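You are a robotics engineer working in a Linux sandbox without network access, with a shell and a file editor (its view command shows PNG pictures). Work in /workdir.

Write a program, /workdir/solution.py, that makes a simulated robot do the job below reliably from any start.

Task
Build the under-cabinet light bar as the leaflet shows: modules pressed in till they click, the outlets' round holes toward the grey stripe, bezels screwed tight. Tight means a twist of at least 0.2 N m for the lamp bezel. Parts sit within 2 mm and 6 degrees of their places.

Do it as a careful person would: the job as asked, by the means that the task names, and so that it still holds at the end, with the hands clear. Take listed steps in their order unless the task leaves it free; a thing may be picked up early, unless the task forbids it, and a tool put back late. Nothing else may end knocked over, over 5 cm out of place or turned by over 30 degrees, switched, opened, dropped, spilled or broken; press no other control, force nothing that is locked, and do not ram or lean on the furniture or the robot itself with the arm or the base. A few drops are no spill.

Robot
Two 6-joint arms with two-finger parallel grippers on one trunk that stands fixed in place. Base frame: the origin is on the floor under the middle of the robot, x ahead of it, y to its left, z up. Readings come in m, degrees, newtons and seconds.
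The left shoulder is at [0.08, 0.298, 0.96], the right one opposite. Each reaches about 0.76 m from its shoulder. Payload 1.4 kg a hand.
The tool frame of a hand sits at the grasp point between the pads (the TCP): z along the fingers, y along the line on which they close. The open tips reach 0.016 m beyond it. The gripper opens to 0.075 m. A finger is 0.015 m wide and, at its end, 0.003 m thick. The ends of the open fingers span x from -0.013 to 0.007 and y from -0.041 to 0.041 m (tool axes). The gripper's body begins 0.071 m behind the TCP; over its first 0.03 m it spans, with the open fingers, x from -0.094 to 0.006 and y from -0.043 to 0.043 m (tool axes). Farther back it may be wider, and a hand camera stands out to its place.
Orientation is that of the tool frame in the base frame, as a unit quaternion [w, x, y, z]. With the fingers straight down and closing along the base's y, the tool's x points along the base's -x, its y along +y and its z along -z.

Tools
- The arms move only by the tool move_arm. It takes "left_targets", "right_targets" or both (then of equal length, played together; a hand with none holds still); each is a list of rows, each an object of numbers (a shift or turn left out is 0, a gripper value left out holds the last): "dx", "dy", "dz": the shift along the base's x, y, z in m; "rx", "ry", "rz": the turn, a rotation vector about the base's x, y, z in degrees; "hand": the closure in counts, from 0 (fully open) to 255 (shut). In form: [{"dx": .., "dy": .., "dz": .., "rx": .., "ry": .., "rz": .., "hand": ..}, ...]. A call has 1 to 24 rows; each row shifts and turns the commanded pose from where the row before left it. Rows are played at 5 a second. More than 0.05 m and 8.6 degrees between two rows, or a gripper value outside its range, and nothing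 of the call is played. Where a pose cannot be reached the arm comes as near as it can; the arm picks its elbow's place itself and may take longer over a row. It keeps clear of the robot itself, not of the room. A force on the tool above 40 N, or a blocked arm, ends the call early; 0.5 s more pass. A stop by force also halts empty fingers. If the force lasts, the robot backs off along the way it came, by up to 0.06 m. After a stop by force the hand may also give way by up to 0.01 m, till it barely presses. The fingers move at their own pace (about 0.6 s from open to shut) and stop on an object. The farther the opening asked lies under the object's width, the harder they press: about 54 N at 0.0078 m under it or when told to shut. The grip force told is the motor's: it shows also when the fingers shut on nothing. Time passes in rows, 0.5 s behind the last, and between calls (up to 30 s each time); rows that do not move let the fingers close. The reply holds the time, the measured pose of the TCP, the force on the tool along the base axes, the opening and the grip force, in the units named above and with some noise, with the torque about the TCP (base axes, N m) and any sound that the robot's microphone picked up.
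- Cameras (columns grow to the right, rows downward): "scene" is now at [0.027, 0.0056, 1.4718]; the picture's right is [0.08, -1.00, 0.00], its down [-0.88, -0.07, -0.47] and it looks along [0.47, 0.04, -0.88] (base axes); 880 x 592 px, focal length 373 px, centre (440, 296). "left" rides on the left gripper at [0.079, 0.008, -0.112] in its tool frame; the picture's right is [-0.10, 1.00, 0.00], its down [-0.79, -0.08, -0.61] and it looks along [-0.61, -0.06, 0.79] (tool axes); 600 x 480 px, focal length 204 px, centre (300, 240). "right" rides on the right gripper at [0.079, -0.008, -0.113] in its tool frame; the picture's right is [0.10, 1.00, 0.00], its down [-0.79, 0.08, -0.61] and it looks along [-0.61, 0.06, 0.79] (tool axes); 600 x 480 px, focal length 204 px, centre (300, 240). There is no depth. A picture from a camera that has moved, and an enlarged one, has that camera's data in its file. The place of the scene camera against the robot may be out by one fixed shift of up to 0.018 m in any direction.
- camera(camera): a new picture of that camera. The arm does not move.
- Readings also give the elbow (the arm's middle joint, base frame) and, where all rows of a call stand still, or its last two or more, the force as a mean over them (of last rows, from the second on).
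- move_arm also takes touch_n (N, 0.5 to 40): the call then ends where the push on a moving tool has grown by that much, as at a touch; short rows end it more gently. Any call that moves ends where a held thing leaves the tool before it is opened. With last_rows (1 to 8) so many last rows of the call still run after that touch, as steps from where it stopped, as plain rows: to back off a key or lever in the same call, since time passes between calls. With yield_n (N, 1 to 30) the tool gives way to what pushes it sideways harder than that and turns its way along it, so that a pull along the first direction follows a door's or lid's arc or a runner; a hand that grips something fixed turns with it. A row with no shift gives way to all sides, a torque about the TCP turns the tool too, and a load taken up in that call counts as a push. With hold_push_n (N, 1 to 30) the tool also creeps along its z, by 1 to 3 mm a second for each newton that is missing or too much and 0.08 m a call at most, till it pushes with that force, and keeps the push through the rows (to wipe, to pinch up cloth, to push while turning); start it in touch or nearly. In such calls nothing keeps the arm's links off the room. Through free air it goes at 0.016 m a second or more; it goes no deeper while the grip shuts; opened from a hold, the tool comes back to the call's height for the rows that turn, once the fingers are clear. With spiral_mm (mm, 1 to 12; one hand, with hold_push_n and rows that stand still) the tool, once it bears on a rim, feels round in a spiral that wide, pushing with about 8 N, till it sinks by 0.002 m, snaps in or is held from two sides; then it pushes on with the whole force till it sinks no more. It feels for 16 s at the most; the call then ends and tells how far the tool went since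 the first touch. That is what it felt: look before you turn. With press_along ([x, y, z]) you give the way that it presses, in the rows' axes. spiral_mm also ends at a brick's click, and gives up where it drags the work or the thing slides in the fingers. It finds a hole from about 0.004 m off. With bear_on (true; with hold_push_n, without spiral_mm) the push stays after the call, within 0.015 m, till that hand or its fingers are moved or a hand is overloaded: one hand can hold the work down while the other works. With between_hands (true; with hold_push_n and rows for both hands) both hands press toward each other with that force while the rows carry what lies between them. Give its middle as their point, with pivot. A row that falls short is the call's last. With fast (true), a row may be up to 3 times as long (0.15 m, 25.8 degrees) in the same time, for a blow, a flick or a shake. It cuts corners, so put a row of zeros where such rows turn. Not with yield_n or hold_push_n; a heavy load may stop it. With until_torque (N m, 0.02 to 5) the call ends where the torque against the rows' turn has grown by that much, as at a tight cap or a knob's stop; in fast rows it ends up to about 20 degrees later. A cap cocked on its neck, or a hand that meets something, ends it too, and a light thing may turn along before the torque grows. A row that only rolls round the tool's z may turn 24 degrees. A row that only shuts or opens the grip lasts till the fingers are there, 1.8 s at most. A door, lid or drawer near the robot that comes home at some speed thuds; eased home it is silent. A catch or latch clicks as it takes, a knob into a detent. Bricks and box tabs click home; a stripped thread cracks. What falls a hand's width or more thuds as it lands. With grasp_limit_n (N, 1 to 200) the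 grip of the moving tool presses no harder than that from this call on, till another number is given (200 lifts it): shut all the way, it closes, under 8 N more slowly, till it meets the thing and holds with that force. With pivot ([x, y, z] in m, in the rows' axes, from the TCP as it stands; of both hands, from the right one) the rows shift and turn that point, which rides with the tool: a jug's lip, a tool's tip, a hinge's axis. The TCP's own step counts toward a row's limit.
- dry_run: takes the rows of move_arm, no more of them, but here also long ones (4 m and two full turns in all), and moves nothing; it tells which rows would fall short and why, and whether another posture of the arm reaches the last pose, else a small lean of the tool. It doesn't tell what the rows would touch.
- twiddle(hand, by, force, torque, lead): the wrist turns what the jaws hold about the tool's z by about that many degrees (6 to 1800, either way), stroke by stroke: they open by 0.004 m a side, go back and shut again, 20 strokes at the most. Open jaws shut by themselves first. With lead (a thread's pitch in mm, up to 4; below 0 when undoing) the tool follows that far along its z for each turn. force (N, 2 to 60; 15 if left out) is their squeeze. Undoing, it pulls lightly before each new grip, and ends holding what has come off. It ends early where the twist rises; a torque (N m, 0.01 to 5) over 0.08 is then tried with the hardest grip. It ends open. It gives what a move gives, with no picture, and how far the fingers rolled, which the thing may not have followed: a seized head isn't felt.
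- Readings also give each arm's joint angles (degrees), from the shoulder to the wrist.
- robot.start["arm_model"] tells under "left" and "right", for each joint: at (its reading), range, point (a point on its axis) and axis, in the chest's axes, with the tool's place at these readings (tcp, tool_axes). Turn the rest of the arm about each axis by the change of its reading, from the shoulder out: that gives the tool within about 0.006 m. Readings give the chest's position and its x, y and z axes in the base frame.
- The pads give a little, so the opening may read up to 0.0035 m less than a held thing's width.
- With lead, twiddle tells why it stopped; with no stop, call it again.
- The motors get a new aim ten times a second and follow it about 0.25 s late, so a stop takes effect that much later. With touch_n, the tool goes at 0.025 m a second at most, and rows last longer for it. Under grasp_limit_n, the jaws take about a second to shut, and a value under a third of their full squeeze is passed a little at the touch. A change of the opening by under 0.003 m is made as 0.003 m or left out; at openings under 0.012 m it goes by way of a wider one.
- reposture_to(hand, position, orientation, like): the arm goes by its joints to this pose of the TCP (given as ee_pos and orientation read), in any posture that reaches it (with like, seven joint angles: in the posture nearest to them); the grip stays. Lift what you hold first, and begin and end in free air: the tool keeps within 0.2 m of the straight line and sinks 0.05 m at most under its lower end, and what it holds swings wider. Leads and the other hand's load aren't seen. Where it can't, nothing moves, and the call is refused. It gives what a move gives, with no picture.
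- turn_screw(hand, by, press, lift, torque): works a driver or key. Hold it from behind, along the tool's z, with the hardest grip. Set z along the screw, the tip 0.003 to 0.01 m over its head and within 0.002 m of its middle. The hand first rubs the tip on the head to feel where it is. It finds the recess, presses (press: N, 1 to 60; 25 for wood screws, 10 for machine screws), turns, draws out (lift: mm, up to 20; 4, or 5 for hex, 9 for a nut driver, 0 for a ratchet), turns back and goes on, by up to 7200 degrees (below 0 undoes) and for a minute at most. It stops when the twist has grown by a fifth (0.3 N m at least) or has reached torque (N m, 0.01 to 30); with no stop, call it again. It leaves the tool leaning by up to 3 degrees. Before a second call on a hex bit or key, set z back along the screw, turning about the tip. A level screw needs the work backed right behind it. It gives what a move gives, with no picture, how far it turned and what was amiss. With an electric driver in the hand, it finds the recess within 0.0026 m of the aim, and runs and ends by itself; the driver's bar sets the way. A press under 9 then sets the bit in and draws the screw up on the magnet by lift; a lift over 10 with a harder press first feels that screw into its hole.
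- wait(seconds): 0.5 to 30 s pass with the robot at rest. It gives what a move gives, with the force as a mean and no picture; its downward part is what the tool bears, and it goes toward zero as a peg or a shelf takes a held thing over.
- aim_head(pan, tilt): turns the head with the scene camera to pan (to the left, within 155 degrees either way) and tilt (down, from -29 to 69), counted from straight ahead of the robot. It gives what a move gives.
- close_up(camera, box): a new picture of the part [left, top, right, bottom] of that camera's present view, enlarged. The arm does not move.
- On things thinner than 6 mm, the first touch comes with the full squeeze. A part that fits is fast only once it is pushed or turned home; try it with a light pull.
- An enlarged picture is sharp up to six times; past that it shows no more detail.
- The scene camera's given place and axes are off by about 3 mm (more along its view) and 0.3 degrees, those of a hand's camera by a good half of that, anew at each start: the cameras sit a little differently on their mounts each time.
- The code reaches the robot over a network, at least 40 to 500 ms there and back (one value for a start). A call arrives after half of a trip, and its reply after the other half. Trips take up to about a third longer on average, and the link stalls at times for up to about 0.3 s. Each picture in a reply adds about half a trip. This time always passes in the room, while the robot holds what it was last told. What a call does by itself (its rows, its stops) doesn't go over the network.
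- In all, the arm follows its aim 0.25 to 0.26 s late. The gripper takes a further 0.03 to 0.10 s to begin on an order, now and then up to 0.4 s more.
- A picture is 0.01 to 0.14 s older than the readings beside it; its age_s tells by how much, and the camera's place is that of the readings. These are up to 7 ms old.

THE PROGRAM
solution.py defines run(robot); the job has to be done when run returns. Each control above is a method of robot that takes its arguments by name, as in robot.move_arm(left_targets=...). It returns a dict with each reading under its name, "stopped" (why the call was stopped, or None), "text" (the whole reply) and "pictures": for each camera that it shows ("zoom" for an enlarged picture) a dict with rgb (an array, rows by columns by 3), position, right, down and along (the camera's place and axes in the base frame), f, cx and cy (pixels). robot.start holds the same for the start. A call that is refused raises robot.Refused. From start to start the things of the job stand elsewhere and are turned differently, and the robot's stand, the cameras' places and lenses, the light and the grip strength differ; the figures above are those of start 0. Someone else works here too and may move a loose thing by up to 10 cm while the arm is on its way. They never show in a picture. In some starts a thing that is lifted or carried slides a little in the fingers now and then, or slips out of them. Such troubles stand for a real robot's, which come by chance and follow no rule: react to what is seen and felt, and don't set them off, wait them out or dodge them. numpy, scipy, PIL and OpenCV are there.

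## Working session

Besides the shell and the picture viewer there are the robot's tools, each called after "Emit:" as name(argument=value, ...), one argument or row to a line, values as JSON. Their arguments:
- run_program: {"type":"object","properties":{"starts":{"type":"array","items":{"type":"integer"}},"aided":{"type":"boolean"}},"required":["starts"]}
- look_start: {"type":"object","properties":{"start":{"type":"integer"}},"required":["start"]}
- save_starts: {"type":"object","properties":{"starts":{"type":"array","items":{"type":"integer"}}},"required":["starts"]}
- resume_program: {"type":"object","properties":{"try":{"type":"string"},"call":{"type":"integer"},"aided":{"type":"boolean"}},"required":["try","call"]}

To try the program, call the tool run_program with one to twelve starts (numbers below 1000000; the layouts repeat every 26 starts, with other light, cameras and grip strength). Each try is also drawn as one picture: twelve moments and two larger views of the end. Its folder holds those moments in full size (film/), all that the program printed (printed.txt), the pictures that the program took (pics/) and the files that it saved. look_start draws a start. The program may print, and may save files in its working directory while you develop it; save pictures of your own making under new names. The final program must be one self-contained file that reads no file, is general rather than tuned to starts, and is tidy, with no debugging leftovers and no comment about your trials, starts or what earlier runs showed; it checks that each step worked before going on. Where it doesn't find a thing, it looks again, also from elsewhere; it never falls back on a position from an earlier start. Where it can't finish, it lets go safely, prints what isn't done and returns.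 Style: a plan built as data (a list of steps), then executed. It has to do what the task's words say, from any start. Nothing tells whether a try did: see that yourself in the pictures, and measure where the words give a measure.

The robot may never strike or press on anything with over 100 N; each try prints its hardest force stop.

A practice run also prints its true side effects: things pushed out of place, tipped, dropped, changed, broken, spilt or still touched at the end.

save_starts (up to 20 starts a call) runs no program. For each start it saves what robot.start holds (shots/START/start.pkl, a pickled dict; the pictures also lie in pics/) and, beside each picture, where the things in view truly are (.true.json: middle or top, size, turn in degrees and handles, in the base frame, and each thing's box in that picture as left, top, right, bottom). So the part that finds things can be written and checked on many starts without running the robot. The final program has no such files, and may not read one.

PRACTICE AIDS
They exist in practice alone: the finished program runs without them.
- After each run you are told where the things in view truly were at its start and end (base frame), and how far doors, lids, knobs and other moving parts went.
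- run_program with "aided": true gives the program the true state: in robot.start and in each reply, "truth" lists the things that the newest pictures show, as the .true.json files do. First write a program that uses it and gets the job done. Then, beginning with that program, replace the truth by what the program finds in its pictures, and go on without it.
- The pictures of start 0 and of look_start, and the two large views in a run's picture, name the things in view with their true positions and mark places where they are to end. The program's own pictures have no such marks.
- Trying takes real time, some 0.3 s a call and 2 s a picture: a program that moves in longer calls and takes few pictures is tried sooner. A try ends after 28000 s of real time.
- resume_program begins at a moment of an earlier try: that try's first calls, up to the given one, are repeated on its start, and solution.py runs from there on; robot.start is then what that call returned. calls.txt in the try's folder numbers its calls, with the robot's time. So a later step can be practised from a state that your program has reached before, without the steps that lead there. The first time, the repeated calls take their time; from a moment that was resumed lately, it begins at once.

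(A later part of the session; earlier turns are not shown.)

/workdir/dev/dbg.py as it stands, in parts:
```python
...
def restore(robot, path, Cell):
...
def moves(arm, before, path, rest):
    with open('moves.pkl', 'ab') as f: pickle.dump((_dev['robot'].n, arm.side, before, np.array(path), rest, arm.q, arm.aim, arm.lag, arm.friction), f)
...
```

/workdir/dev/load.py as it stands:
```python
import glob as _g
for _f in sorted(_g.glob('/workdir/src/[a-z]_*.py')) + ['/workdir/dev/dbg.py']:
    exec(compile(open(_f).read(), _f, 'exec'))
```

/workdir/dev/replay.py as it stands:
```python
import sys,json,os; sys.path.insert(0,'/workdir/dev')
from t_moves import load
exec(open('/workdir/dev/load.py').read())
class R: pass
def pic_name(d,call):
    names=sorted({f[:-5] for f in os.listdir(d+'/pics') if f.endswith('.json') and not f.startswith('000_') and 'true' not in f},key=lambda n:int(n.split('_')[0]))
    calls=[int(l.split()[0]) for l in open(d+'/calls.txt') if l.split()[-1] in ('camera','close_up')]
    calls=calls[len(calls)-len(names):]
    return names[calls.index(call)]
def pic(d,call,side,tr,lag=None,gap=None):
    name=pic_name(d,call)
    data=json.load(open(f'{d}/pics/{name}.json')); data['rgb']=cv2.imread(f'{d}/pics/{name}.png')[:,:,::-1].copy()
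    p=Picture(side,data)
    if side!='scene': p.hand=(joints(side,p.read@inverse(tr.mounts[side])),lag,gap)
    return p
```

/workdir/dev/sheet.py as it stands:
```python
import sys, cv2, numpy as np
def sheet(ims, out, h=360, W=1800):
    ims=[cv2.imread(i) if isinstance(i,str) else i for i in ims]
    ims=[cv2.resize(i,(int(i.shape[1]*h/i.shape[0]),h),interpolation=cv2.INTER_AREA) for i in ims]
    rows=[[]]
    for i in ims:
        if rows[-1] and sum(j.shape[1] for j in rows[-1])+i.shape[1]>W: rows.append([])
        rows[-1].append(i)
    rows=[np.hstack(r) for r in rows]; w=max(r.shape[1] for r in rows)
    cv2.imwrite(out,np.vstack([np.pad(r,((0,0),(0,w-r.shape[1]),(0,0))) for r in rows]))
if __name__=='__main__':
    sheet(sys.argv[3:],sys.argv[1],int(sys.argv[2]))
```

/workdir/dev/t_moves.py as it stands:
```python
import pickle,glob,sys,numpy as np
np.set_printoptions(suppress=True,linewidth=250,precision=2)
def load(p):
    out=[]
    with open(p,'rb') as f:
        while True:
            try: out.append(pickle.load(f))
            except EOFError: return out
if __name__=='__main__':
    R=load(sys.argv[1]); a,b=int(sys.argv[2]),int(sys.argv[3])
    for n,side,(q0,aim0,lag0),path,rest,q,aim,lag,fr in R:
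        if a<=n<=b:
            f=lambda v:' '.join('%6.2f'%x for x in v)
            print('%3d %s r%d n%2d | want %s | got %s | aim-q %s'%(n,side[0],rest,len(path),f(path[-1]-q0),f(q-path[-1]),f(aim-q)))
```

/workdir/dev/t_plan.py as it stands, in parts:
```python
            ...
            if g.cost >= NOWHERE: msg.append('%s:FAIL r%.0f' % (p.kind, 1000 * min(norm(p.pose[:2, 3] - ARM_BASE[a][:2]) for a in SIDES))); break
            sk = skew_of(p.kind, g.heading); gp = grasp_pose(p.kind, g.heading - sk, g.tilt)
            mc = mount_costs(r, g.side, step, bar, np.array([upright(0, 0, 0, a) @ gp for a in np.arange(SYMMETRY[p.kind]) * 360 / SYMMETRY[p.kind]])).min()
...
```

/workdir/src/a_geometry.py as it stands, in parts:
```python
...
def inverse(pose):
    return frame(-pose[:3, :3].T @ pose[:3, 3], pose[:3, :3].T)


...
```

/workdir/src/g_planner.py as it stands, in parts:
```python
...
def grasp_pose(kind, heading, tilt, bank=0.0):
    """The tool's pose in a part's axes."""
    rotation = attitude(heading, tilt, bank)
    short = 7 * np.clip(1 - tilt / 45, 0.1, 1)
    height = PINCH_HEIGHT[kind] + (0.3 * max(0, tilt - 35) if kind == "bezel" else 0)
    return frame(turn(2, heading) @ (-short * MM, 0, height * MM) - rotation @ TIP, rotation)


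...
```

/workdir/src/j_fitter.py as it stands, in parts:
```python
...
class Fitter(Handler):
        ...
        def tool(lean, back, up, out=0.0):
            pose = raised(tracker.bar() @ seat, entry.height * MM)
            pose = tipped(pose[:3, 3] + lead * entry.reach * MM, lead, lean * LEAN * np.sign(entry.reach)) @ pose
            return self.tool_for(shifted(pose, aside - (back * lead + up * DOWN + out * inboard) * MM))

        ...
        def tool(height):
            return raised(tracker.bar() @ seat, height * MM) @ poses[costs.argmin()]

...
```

View /workdir/runs/030_start2/film.png

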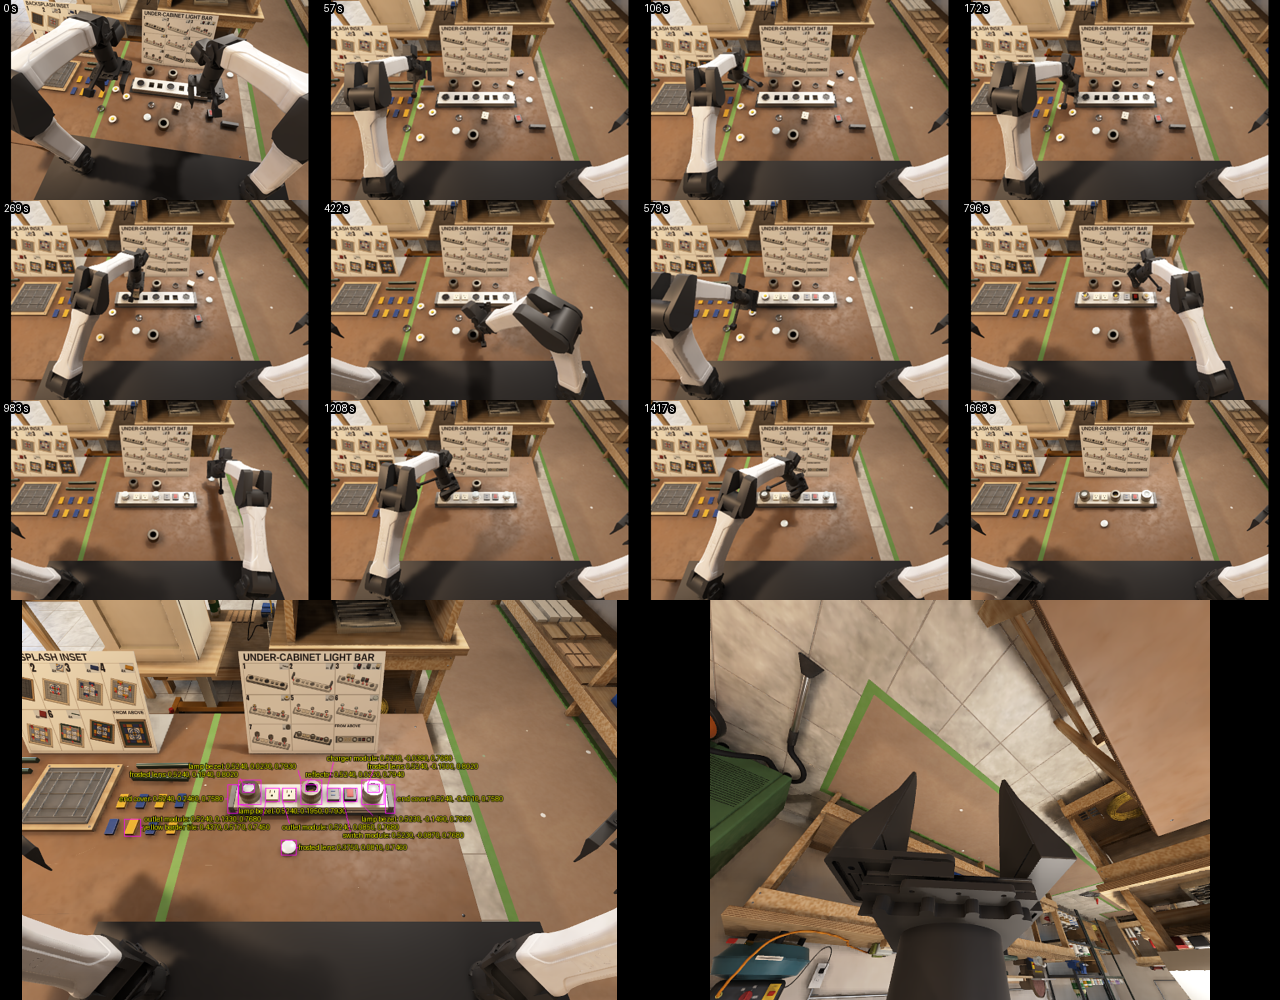

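```bash
cd /workdir && sed -n '/===== middle lens/,/===== right bezel/p' runs/030_start2/out.txt | grep -v "turned\|settle" | cut -c1-140; ls runs/030_start2/fits | awk -F_ '$1>=635 && $1<=800' | tr '\n' ' '
```

```text
 608 ===== middle lens
 608 choose lens [ 528.2 -293.9    0. ] right [ 0.4 54.   0.  24.   0. ]
 614   look 0.87 [-3.2 -6.1 -0.   0.   0.   0. ] bar 0.54 [528.8  12.9  -1.4]
 614   sighted lens [-3.2 -6.1 -0.   0.   0.   0. ] facing 1.00
 617   look 0.85 [-3.1 -5.4 -0.   0.   0.   0. ]
 618   shut 37.2
 620   look 0.90 [-0.2 -0.3  0.1 -0.  -0.6 -0. ]
 620   mount cost 1.9 held [ 0.6  0.3  0.4 -0.   0.6  0. ]
 625   look 0.84 [-0.2 -0.3  0.1 -0.  -0.6  0. ] bar 0.77 [528.4  13.4  -1.3]
 628   bear [-6.7 -7.1  3.1 -3.7  4.8  0. ] [ 0.  0. -3.]
 629   bear [-6.6 -6.5  3.2 -3.5  4.7  0. ] [ 1.2  1.1 -3. ]
 630   bear [-1.9 -3.2  3.3 -3.   3.8  0.1] [ 1.7  1.5 -3. ]
 631   bear [-1.3  0.  -4.4 -2.7  4.   0.1] [ 2.1  2.2 -3. ]
 632   bear [ 0.5 -1.  -1.3 -0.4  0.7 -0.1] [ 0.  0. -3.]
 635   look 0.76 [-0.2 -0.3  0.6  0.  -1.6 -0. ] bar 0.75 [528.   12.   -1.2]
 635   in? [ 0.9 -1.2  0.2  0.1 -0.4 -0.2]
 641   look 0.65 [-0.3 -0.8  1.1 -0.9 -0.2  0. ] bar 0.73 [528.8  12.8  -1.3]
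 641   sits [-0.3 -0.8  1.1 -0.9 -0.2  0. ]
 641 CKPT 14 t=966
 641 ===== right lens
 641 choose lens [ 690.3 -338.     0. ] right [ 2.3 54.   0.  39.   0. ]
 646   look 0.77 [-4.7 -4.9  0.   0.   0.   0. ] bar 0.00 [528.6  13.   -1.3]
 646   sighted lens [-4.7 -4.9  0.   0.   0.   0. ] facing 1.00
 650   look 0.72 [-4.9 -5.4 -0.   0.   0.   0. ]
 654   shut 37.5
 656   look 0.84 [-1.2 -0.5 -0.3 -0.2 -1.5  0. ]
 656   mount cost 3.5 held [ 0.3  0.4  0.9 -0.2  1.9  0.2]
 660   look 0.76 [-1.1 -0.5 -0.3 -0.4 -1.6  0. ] bar 0.62 [529.5  14.4  -1. ]
 663   bear [-4.7 -1.9  4.  -2.3  6.9  0.1] [ 0.  0. -3.]
 664   bear [-3.4 -1.   2.8 -2.2  7.1  0.1] [ 1.5  0.5 -3. ]
 665   bear [-3.1 -1.   3.  -2.2  7.1  0.1] [ 2.2  0.6 -3. ]
 666   bear [-3.1 -1.   3.  -2.3  6.9  0.1] [ 2.9  0.9 -3. ]
 667   bear [-2.7 -1.1  3.2 -2.3  6.9  0.1] [ 3.5  1.1 -3. ]
 668   bear [-2.4 -0.8  3.2 -2.3  6.8  0. ] [ 4.2  1.5 -3. ]
 669   bear [ 0.1 -0.1  0.3 -0.4  0.6 -0. ] [ 1.1  0.4 -3. ]
 672   look 0.71 [-2.  -0.6  0.6 -0.5 -3.5 -0. ] bar 0.63 [529.3  14.7  -1. ]
 672   in? [-1.  -1.   1.  -0.  -1.1  0.1]
 678   look 0.73 [ 0.5  0.2  0.7  0.3 -0.8  0. ] bar 0.66 [529.3  14.6  -1. ]
 678   sits [ 0.5  0.2  0.7  0.3 -0.8 -0. ]
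 678 CKPT 15 t=1021
 678 ===== left bezel
 678 choose bezel [307.2  28.9   0. ] left [  0.  72. 310.  12.   0.]
 683   look 0.82 [0.7 1.  0.1 0.  0.  0. ] bar 0.75 [528.3  14.7  -0.8]
 683   sighted bezel [0.7 1.  0.1 0.  0.  0. ] facing 1.00
 686   look 0.83 [0.6 1.  0.1 0.  0.  0. ]
 687   shut 56.4
 689   look 0.82 [-0.3  0.1 -0.2  0.   0.5  0. ]
 689   mount cost 0.0 held [ 0.6 -0.   1.  -0.4 -0.4 -0.1]
 693   look 0.77 [ 1.1 -1.5 -3.7  1.3  1.2 -0. ] bar 0.66 [529.   14.1  -1.4]
 700   look 0.80 [ 1.2 -1.8 -4.6  1.3  1.4 -0. ] bar 0.74 [528.9  14.2  -1. ]
 700   on? [-0.5  0.6  6.6  0.2  0.2 -0.3]
 702   stroke 35.479195958535186 -66.52080404146481 9
 766   ** stopped in row 13 (left hand): the torque grew by the amount asked; the commanded pose is now the measured one
 772   ** stopped in row 4 (left hand): the torque grew by the amount asked; the commanded pose is now the measured one
 777   look 0.78 [-0.8  0.3  1.   0.3  0.1  0. ] bar 0.61 [529.2  16.   -0.6]
 777   sits [-0.8  0.3  1.   0.3  0.1 -0. ]
 777 CKPT 16 t=1235
 777 ===== middle bezel
 777 choose bezel [647.  154.8   0. ] left [  1.8  72.  320.   33.    0. ]
 783   look 0.89 [-1.2 -1.2  0.   0.   0.   0. ] bar 0.65 [528.9  16.6  -0.8]
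 783   sighted bezel [-1.2 -1.2  0.   0.   0.   0. ] facing 1.00
 787   look 0.89 [-1.3 -1.3  0.   0.   0.   0. ]
 789   shut 55.5
 791   look 0.90 [ 0.2 -0.1 -0.4  0.1  0.1  0. ]
 791   mount cost 1.4 held [-0.1 -0.  -1.4 -0.1 -0.2 -0.1]
 795   look 0.93 [-0.1  0.1 -0.4  0.5  0.7  0. ] bar 0.63 [529.4  16.7  -0.7]
 803   look 0.84 [ 0.2  0.2 -2.5  0.8  0.4  0. ] bar 0.79 [528.8  15.1  -1. ]
 803   on? [-0.6  0.5  6.4  0.2  0.2  0.4]
 805   stroke 23.754159879606252 -78.24584012039375 27
 869   ** stopped in row 13 (left hand): the torque grew by the amount asked; the commanded pose is now the measured one
 875   ** stopped in row 4 (left hand): the torque grew by the amount asked; the commanded pose is now the measured one
 880   look 0.84 [-0.8 -0.3  0.6  0.   0.1  0. ] bar 0.77 [528.4  15.5  -0.7]
 880   sits [-0.8 -0.3  0.6  0.   0.1 -0. ]
 880 CKPT 17 t=1444
 880 ===== right bezel
0635_look.jpg 0641_look.jpg 0646_look.jpg 0650_look.jpg 0656_look.jpg 0660_look.jpg 0672_look.jpg 0678_look.jpg 0683_look.jpg 0686_look.jpg 0689_look.jpg 0693_look.jpg 0700_look.jpg 0777_look.jpg 0783_look.jpg 0787_look.jpg 0791_look.jpg 0795_look.jpg 
```

```bash
cd /workdir && f=runs/030_start2/fits; python dev/sheet.py /tmp/s.png 360 $f/0641_look.jpg $f/0678_look.jpg $f/0683_look.jpg $f/0693_look.jpg $f/0777_look.jpg $f/0783_look.jpg $f/0795_look.jpg  $f/0803_look.jpg
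```

```text
(no output)
```

View /tmp/s.png

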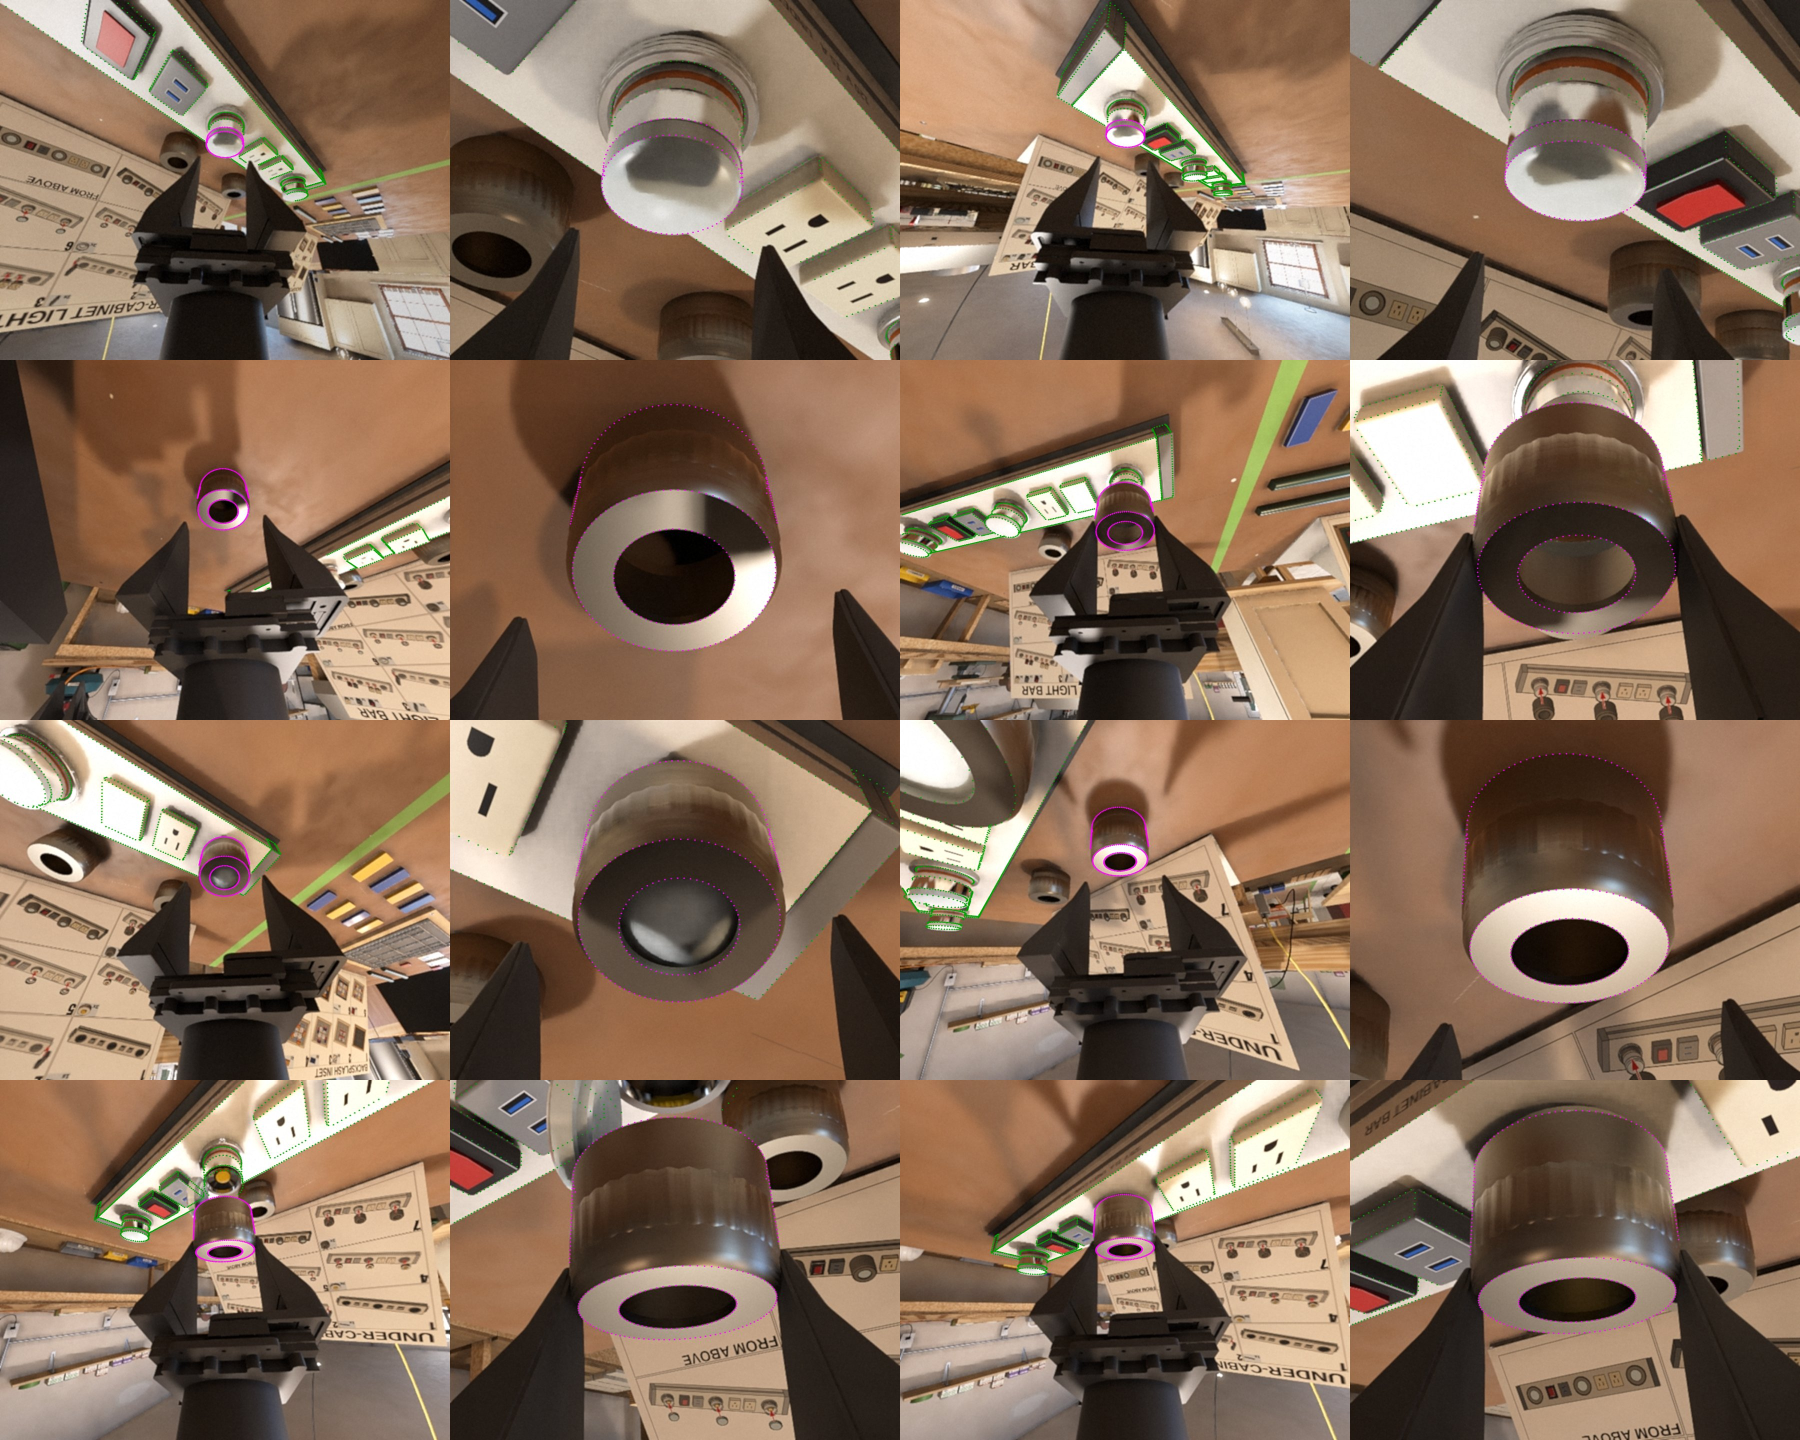

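```bash
cd /workdir && python dev/t_moves.py runs/030_start2/moves.pkl 786 804; sed -n 788,797p runs/030_start2/calls.txt; cat > /tmp/t.py <<'EOF'
exec(open('/workdir/dev/replay.py').read())
d='runs/030_start2'; M=load(d+'/moves.pkl')
c=restore(R(),d+'/ck_16.pkl',Builder); tr=c.tracker; side='left'
held=inverse(grasp_pose('bezel',320,33))
for m in M:
    if 790<=m[0]<=794:
        print(m[0],'q0',m[2][0])
        for q in [m[2][0]]+list(m[3])+[m[5]]:
            T=inverse(tr.bar())@tr.tool(side,q,np.zeros(6))@held; print('   ',q,rel(T))
EOF
python /tmp/t.py
```

```text
786 l r3 n 4 | want  -0.16   1.12   2.09  -3.30   0.28  -0.12 | got  -0.03  -0.17  -0.50   0.23  -0.31  -0.09 | aim-q  -0.22   1.54   1.59  -1.06   0.70  -0.47
788 l r3 n 2 | want  -0.00   0.38   0.72  -0.37   0.52   0.04 | got  -0.00  -0.33   0.39  -0.16  -0.21   0.08 | aim-q  -0.25   1.73   0.71  -0.67   0.69  -0.33
790 l r2 n 3 | want  -0.00  -1.59  -2.58   4.17  -0.00  -0.00 | got   0.04  -0.11   0.96  -0.59   0.11   0.05 | aim-q  -0.28  -1.32  -2.05   1.42   0.39  -0.29
792 l r1 n 5 | want   0.00  -0.68 -12.33  13.00  -0.00   0.00 | got  -0.03   1.63   0.49  -0.43  -0.02  -0.05 | aim-q  -0.21  -0.21  -1.69   1.33   0.52  -0.20
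793 l r3 n 7 | want -19.82 -24.35  42.33 -23.33 -15.34 -24.98 | got  -0.24  -0.83  -0.55  -0.99  -0.38  -0.45 | aim-q  -0.01  -0.59   1.75   0.09  -0.12  -0.27
796 l r3 n 5 | want   0.27   0.98   3.09  -2.50   0.02   0.38 | got   0.05   0.76   0.59  -0.04   0.16   0.44 | aim-q   0.14   0.63   0.62  -0.82  -0.54   0.22
797 l r3 n 2 | want   0.18  -0.50  -0.60   0.05  -0.13  -0.18 | got   0.22   0.42  -0.44   0.10   0.20   0.13 | aim-q   0.01  -1.72  -0.77  -0.45  -0.66  -0.60
798 l r3 n 1 | want  -0.20  -0.68   0.18  -0.02  -0.22  -0.35 | got  -0.05   0.08   1.17  -0.11   0.09  -0.03 | aim-q  -0.18  -1.41  -0.01  -0.30  -0.58  -0.63
799 l r0 n 9 | want  -0.21   2.36   1.96  -5.20  -0.10  -0.00 | got  -0.02   0.02  -0.35   0.93   0.17  -0.10 | aim-q  -0.21   1.32   1.45  -1.79  -0.66  -0.56
788 1258.5 s move_arm
789 1260.4 s move_arm
790 1262.3 s move_arm
791 1262.5 s close_up
792 1264.7 s move_arm
793 1267.4 s move_arm
794 1267.7 s camera
795 1268.0 s close_up
796 1273.8 s move_arm
797 1275.5 s move_arm
790 q0 [-10.6  69.1  31.4  51.6  15.6  23.2]
    [-10.6  69.1  31.4  51.6  15.6  23.2] [114.3 137.  -30.2  -0.1  -0.1   0.6]
    [-10.6  68.5  30.7  52.9  15.6  23.2] [114.4 137.  -21.9  -0.1  -0.1   0.6]
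    [-10.6  68.   29.8  54.3  15.6  23.2] [114.3 137.  -13.5  -0.1  -0.1   0.6]
    [-10.6  67.5  28.8  55.8  15.6  23.2] [114.3 137.   -5.2  -0.1  -0.1   0.6]
    [-10.5  67.4  29.8  55.2  15.7  23.3] [112.6 137.4  -8.8  -0.1   0.1   0.5]
792 q0 [-10.5  67.4  29.8  55.2  15.7  23.3]
    [-10.5  67.4  29.8  55.2  15.7  23.3] [112.6 137.4  -8.8  -0.1   0.1   0.5]
    [-10.5  66.8  28.2  57.3  15.7  23.3] [112.5 137.4   3.3  -0.1   0.1   0.5]
    [-10.5  66.3  26.4  59.6  15.7  23.3] [112.3 137.5  15.3  -0.1   0.1   0.5]
    [-10.5  66.1  24.1  62.2  15.7  23.3] [112.2 137.5  27.3  -0.1   0.1   0.5]
    [-10.5  66.2  21.2  65.   15.7  23.3] [112.1 137.5  39.3  -0.1   0.1   0.5]
    [-10.5  66.7  17.4  68.2  15.7  23.3] [111.9 137.5  51.3  -0.1   0.1   0.5]
    [-10.6  68.3  17.9  67.8  15.7  23.2] [107.7 138.   32.6   0.2   1.8   0.6]
793 q0 [-10.6  68.3  17.9  67.8  15.7  23.2]
    [-10.6  68.3  17.9  67.8  15.7  23.2] [107.7 138.   32.6   0.2   1.8   0.6]
    [-13.4  64.9  24.   64.4  13.5  19.7] [ 97.7 114.5  36.3   0.5   1.8   1.8]
    [-16.2  61.4  30.   61.1  11.3  16.1] [85.5 91.9 39.7  0.7  1.8  3.1]
    [-19.1  57.9  36.1  57.8   9.2  12.5] [71.4 70.4 42.8  0.7  1.6  4.4]
    [-21.9  54.4  42.1  54.4   7.    8.9] [55.4 50.1 45.6  0.7  1.3  5.7]
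    [-24.7  50.9  48.2  51.1   4.8   5.4] [37.7 31.4 48.   0.5  0.9  7.1]
    [-27.6  47.5  54.2  47.8   2.6   1.8] [18.5 14.2 50.1  0.2  0.4  8.4]
    [-30.4  44.   60.3  44.4   0.4  -1.8] [-2.  -1.1 51.8 -0.3 -0.1  9.8]
    [-30.6  43.2  59.7  43.4   0.   -2.2] [ 5.4 -7.2 64.6 -1.6 -2.1 10.1]
```

```bash
cd /workdir
python -c "
import cv2,numpy as np
a=cv2.imread('start0/pics/000_scene.png'); b=cv2.imread('runs/030_start2/film.png')[730:880,100:520]
a=cv2.resize(a[130:400,180:700],None,fx=3.2,fy=3.2,interpolation=cv2.INTER_CUBIC); b=cv2.resize(b,(a.shape[1],int(150*a.shape[1]/420)),interpolation=cv2.INTER_CUBIC)
cv2.imwrite('/tmp/s.png',np.vstack([a,b]))"
```

```text
(no output)
```

View /tmp/s.png

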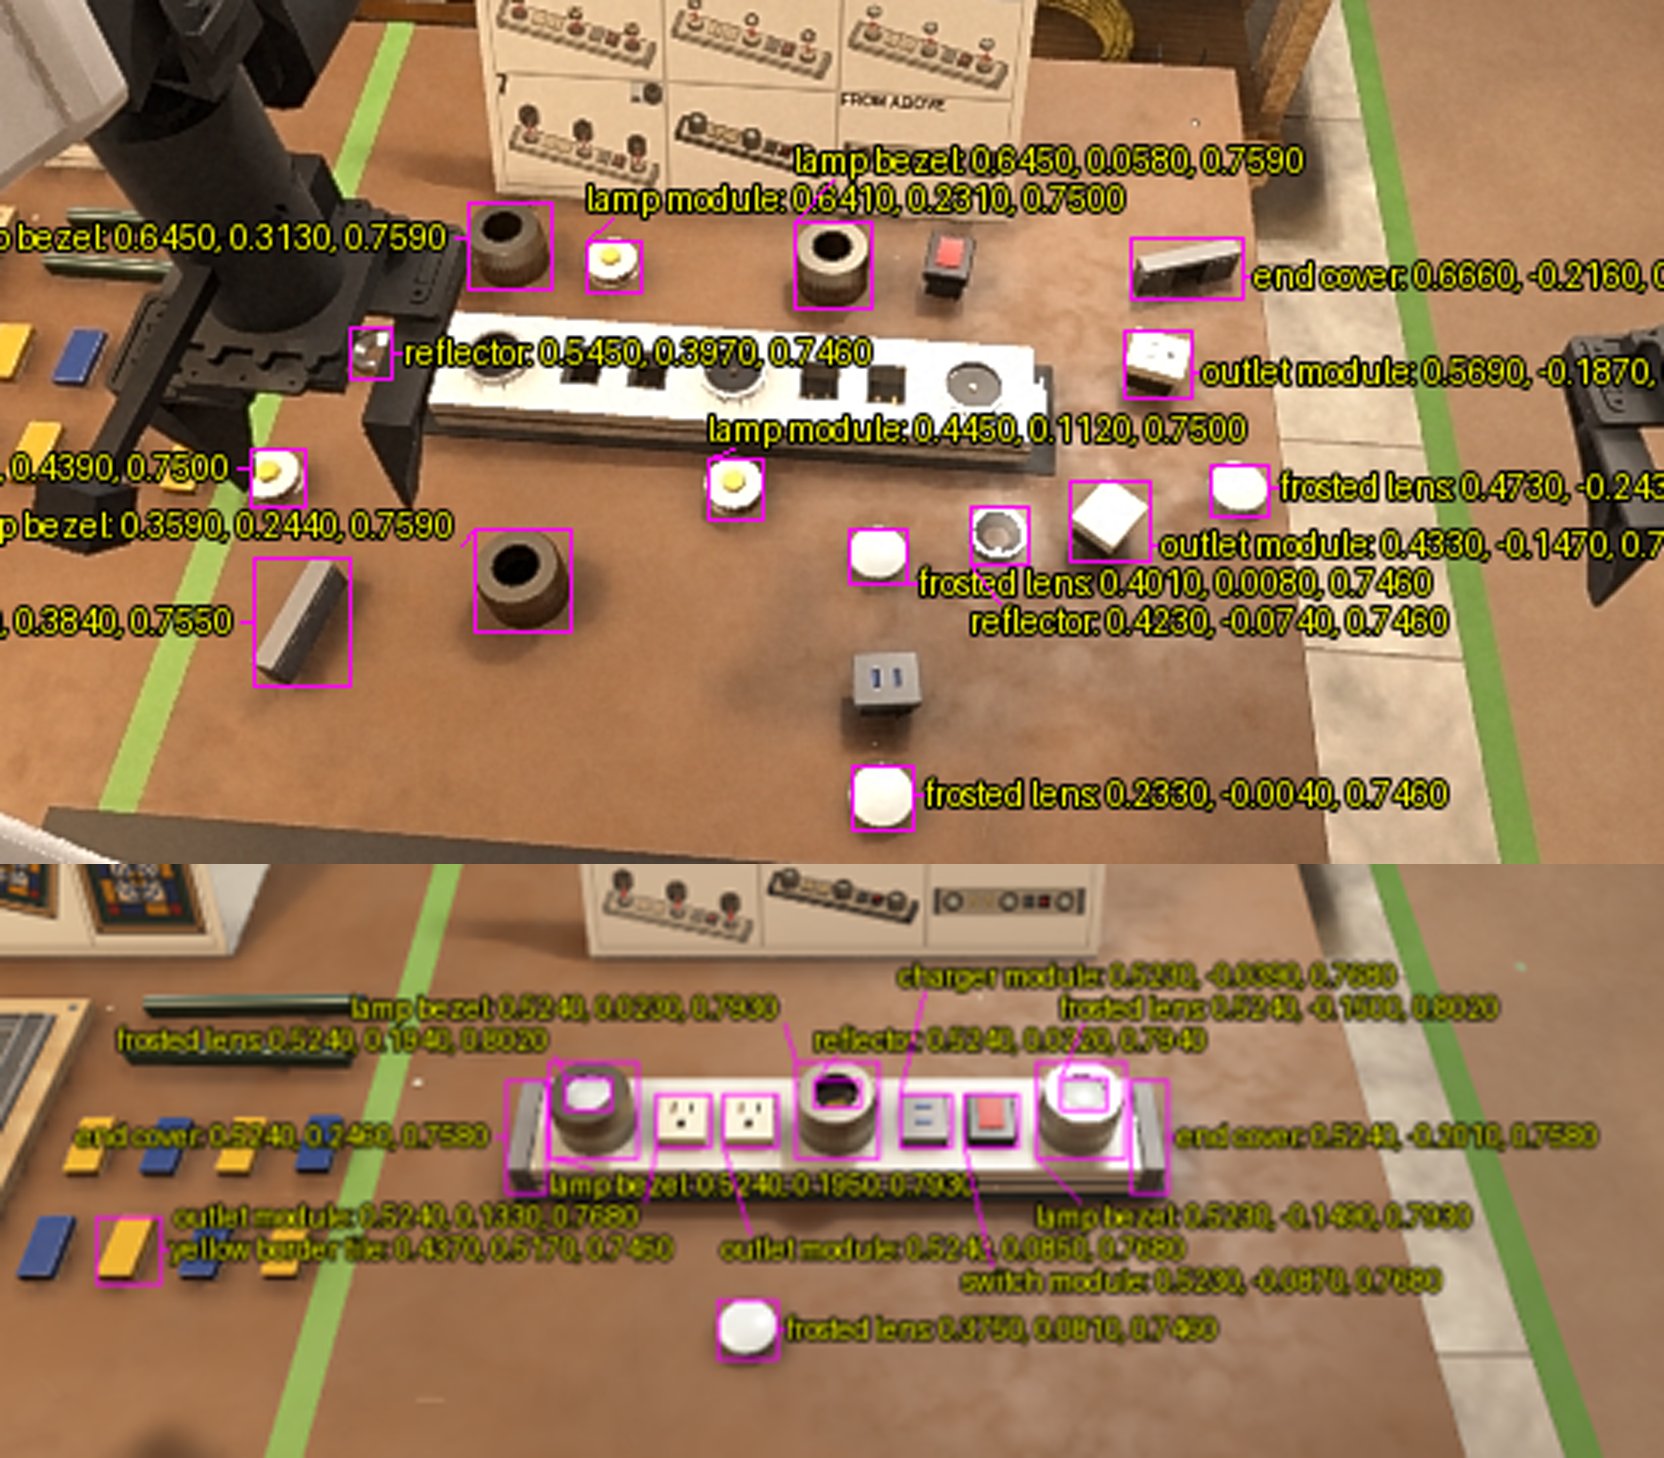

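```bash
cd /workdir && sed -e "s|^            sk = skew_of|            G = (p.pose @ grasp_pose(p.kind, g.heading, g.tilt, g.bank))[None]; rb = Room(0 * cl, [(built, bar)]); rb.top[rb.top < BAR_Z + .022] = 0.5; hr = min(rb.headroom(G, body_points(g.side), 10)[0], rb.headroom(G, finger_points(g.opening), 10)[0]); hb = r.headroom(G, body_points(g.side), 6)[0]; msg.append('<<%.0f>>' % (hr * 1000)) if hr < .025 else msg.append('{%.0f}' % (hb * 1000)) if hb < 0.012 else 0\n            sk = skew_of|" dev/t_plan.py > /tmp/t.py; python /tmp/t.py 0
```

```text
0 3s covL0> covL9 covR33[s22 b14]> covR12 outR0> outL15 outR15> outL-6 usbL27 {11} swiR45m5 lamL15 lamL18 lamL36 refL12 refL30 refR18 lenL15 <<-89>> lenL18 lenR24 bezL12 <<20>> bezL27 bezL42
1 2s covL27 covR0> covR12 outL15 outR36> outL18 usbR36 swiL42 lamL15 lamL24 lamR21 refL12 refL27 refR15 lenL15 lenL24 lenR21 bezL21 bezL18 bezL39
2 2s covL18[s-22 b-7]> covL12 covR9 outL18 outR33> outL21 usbR51> usbR27 swiR21 lamL15 lamL27 lamR42 refL12 refL21 refR36 lenL15 lenR33 lenR39 bezL12 bezL33 <<17>> bezR42
3 3s covL6 {11} covR45 outL27> outL15 outR0> outL12 usbR57[s-7 b-9](17)> usbL27 swiR33 lamL15 lamL18 lamL36 refL12 refL12 refR18 lenL15 lenL18 lenR24 bezL12 bezL30 bezR21
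4 2s covL12 covR9 outR36> outL24 outR33> outL42 usbR33 swiR15 lamL18 lamR27 lamR15 refL12 refR21 refR12 lenL18 lenR27 lenR15 bezL21 bezR21 <<19>> bezR39
5 3s covL24 covR6 outR39 outR30> outR30 <<-32>> usbR15 swiR15 lamL21 lamR21 lamR15 refL12 refL33 refR12 lenL33 lenR30 lens:FAIL r711 bezR36 bezR39 bezL54> bezR12
6 2s <<-17>> covL6 covR54(13)> covR6 outL33 outR42> outL33 usbR42 swiR27 lamL15 lamL24 lamR24 refL12 refL15 refR12 lenL15 lenL24 lenR21 bezL12 bezL24 bezL39
7 4s covL42[s-22 b-7]> covL15 covR0> covR15 outL33 outR42>6 outL39 usbR45> usbR33 swiR27 lamL27 lamR36 lamR24 refL21 refR30 refR18 lenL27 lenR36 lenR24 bezL21 bezL42 <<18>> bezR60[s0 b-15](21)> bezR18
8 2s covL15 covR33[s30 b21](13)> covR18 outL30 outL33 usbR39 swiR33 lamL24 lamL36 lamR27 refL15 refL30 refL36> refR21 lenL24 lenR42 lenR27 bezL21 bezL60(12)> bezL33 {12} bezR48(13)> bezR21
9 2s covL12 covR21 outR45> outL27 outR45> outL27 usbR45 swiR39 lamL21 lamL33 lamL0> lamR30 refL15 refL24 refR24 lenL24 lenL45 lenR33 bezL36 bezL45 <<7>> bezL45m4
10 4s covL15 covR0> covR15 outL3> outL33 outR45[s22 b3](12)> outL39 usbR42> usbR33 swiR27 lamL27 lamR36 lamR42 refL21 refR30 refR15 lenL27 lenR36 lenR36 bezL45 bezL60(12)> bezR30 <<-32>> bezR51(16)> bezR18
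11 2s covL12 covR51(12)> covR12 outL24 outL45 usbR42 swiR15 lamL18 lamR27 lamR15 refL12 refR18 refR12 lenL18 lenR27 lenR21 bezL12 bezR21 bezR12
```

```bash
cd /workdir; ls; ls src dev; wc -l src/*; cat solution.py | head -50
```

```text
dev
pics
runs
shots
solution.py
src
start0
dev:
__pycache__
brief.sh
build.py
calib.py
dbg.py
exp.py
fit0.py
layouts.pkl
lib.py
load.py
replay.py
rooms.pkl
sheet.py
show.sh
sub.py
t_count.py
t_moves.py
t_plan.py
t_reach.py
t_refit.py
t_rooms.py
t_survey.py

src:
a_geometry.py
b_shapes.py
c_vision.py
d_tracker.py
e_arm.py
f_survey.py
g_planner.py
h_bench.py
i_handler.py
j_fitter.py
k_main.py
  160 src/a_geometry.py
  240 src/b_shapes.py
  101 src/c_vision.py
  196 src/d_tracker.py
  214 src/e_arm.py
  227 src/f_survey.py
  233 src/g_planner.py
  144 src/h_bench.py
  184 src/i_handler.py
  280 src/j_fitter.py
   99 src/k_main.py
 2078 total
exec(open('/workdir/dev/load.py').read())
def run(robot):
    quiet(); plan = make_plan()
    c = Builder(Counted(robot), plan); c.begin(); tr = c.tracker
    side = 'right'; arm = c.call_up(side); k = ARM_STATE[side]
    s0, c0 = tr.state.copy(), tr.cov.copy()
    log('state', s0[k:k + 9])
    for tilt in (8, 30):
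        last = s0.copy()
        for elbow in (60, 40, 30, 24, 20, 17, 14, 12, 10, 20, 40):
            rs = np.arange(0.3, 0.8, 0.0005)
            poses = np.array([frame(ARM_BASE[side] * (1, 1, 0) + turn(2, 28) @ (r, 0, 0.85), attitude(28, tilt)) for r in rs])
            qs, _ = solve(side, poses[:, :3, :3], poses[:, :3, 3])
            q = qs[abs(qs[:, 2] - elbow).argmin()]
            tr.state, tr.cov = s0.copy(), c0.copy()
            arm.follow(arm.sweep(q, pace=0.7))
            p = arm.picture()
            tr.state = s0.copy(); cam0 = tr.camera(p)
            tr.state = last.copy()
            for span in (25, 5):
                tr.cov = np.zeros_like(c0); tr.loosen(slice(k + 9, k + 15), (10, 10, 10, 2, 2, 2))
                sh = tr.fit([p], 'bar', span, (-2, 0, 2), least=0.1)
            if sh > 0.7: last = tr.state.copy()
            mt = tr.mount(side, s0); T0, T = cam0 @ inverse(mt), tr.camera(p) @ inverse(mt)
            log(tilt, elbow, '%.2f' % sh, 'q', arm.q, 'read', np.array(arm.reply[side + '_joint angles']), 'shift', (T - T0)[:3, 3] @ turn(2, 28) * 1000, rotvec(T[:3, :3] @ T0[:3, :3].T) @ turn(2, 28) / DEG, arm.reply[side + '_ft_force'])
```

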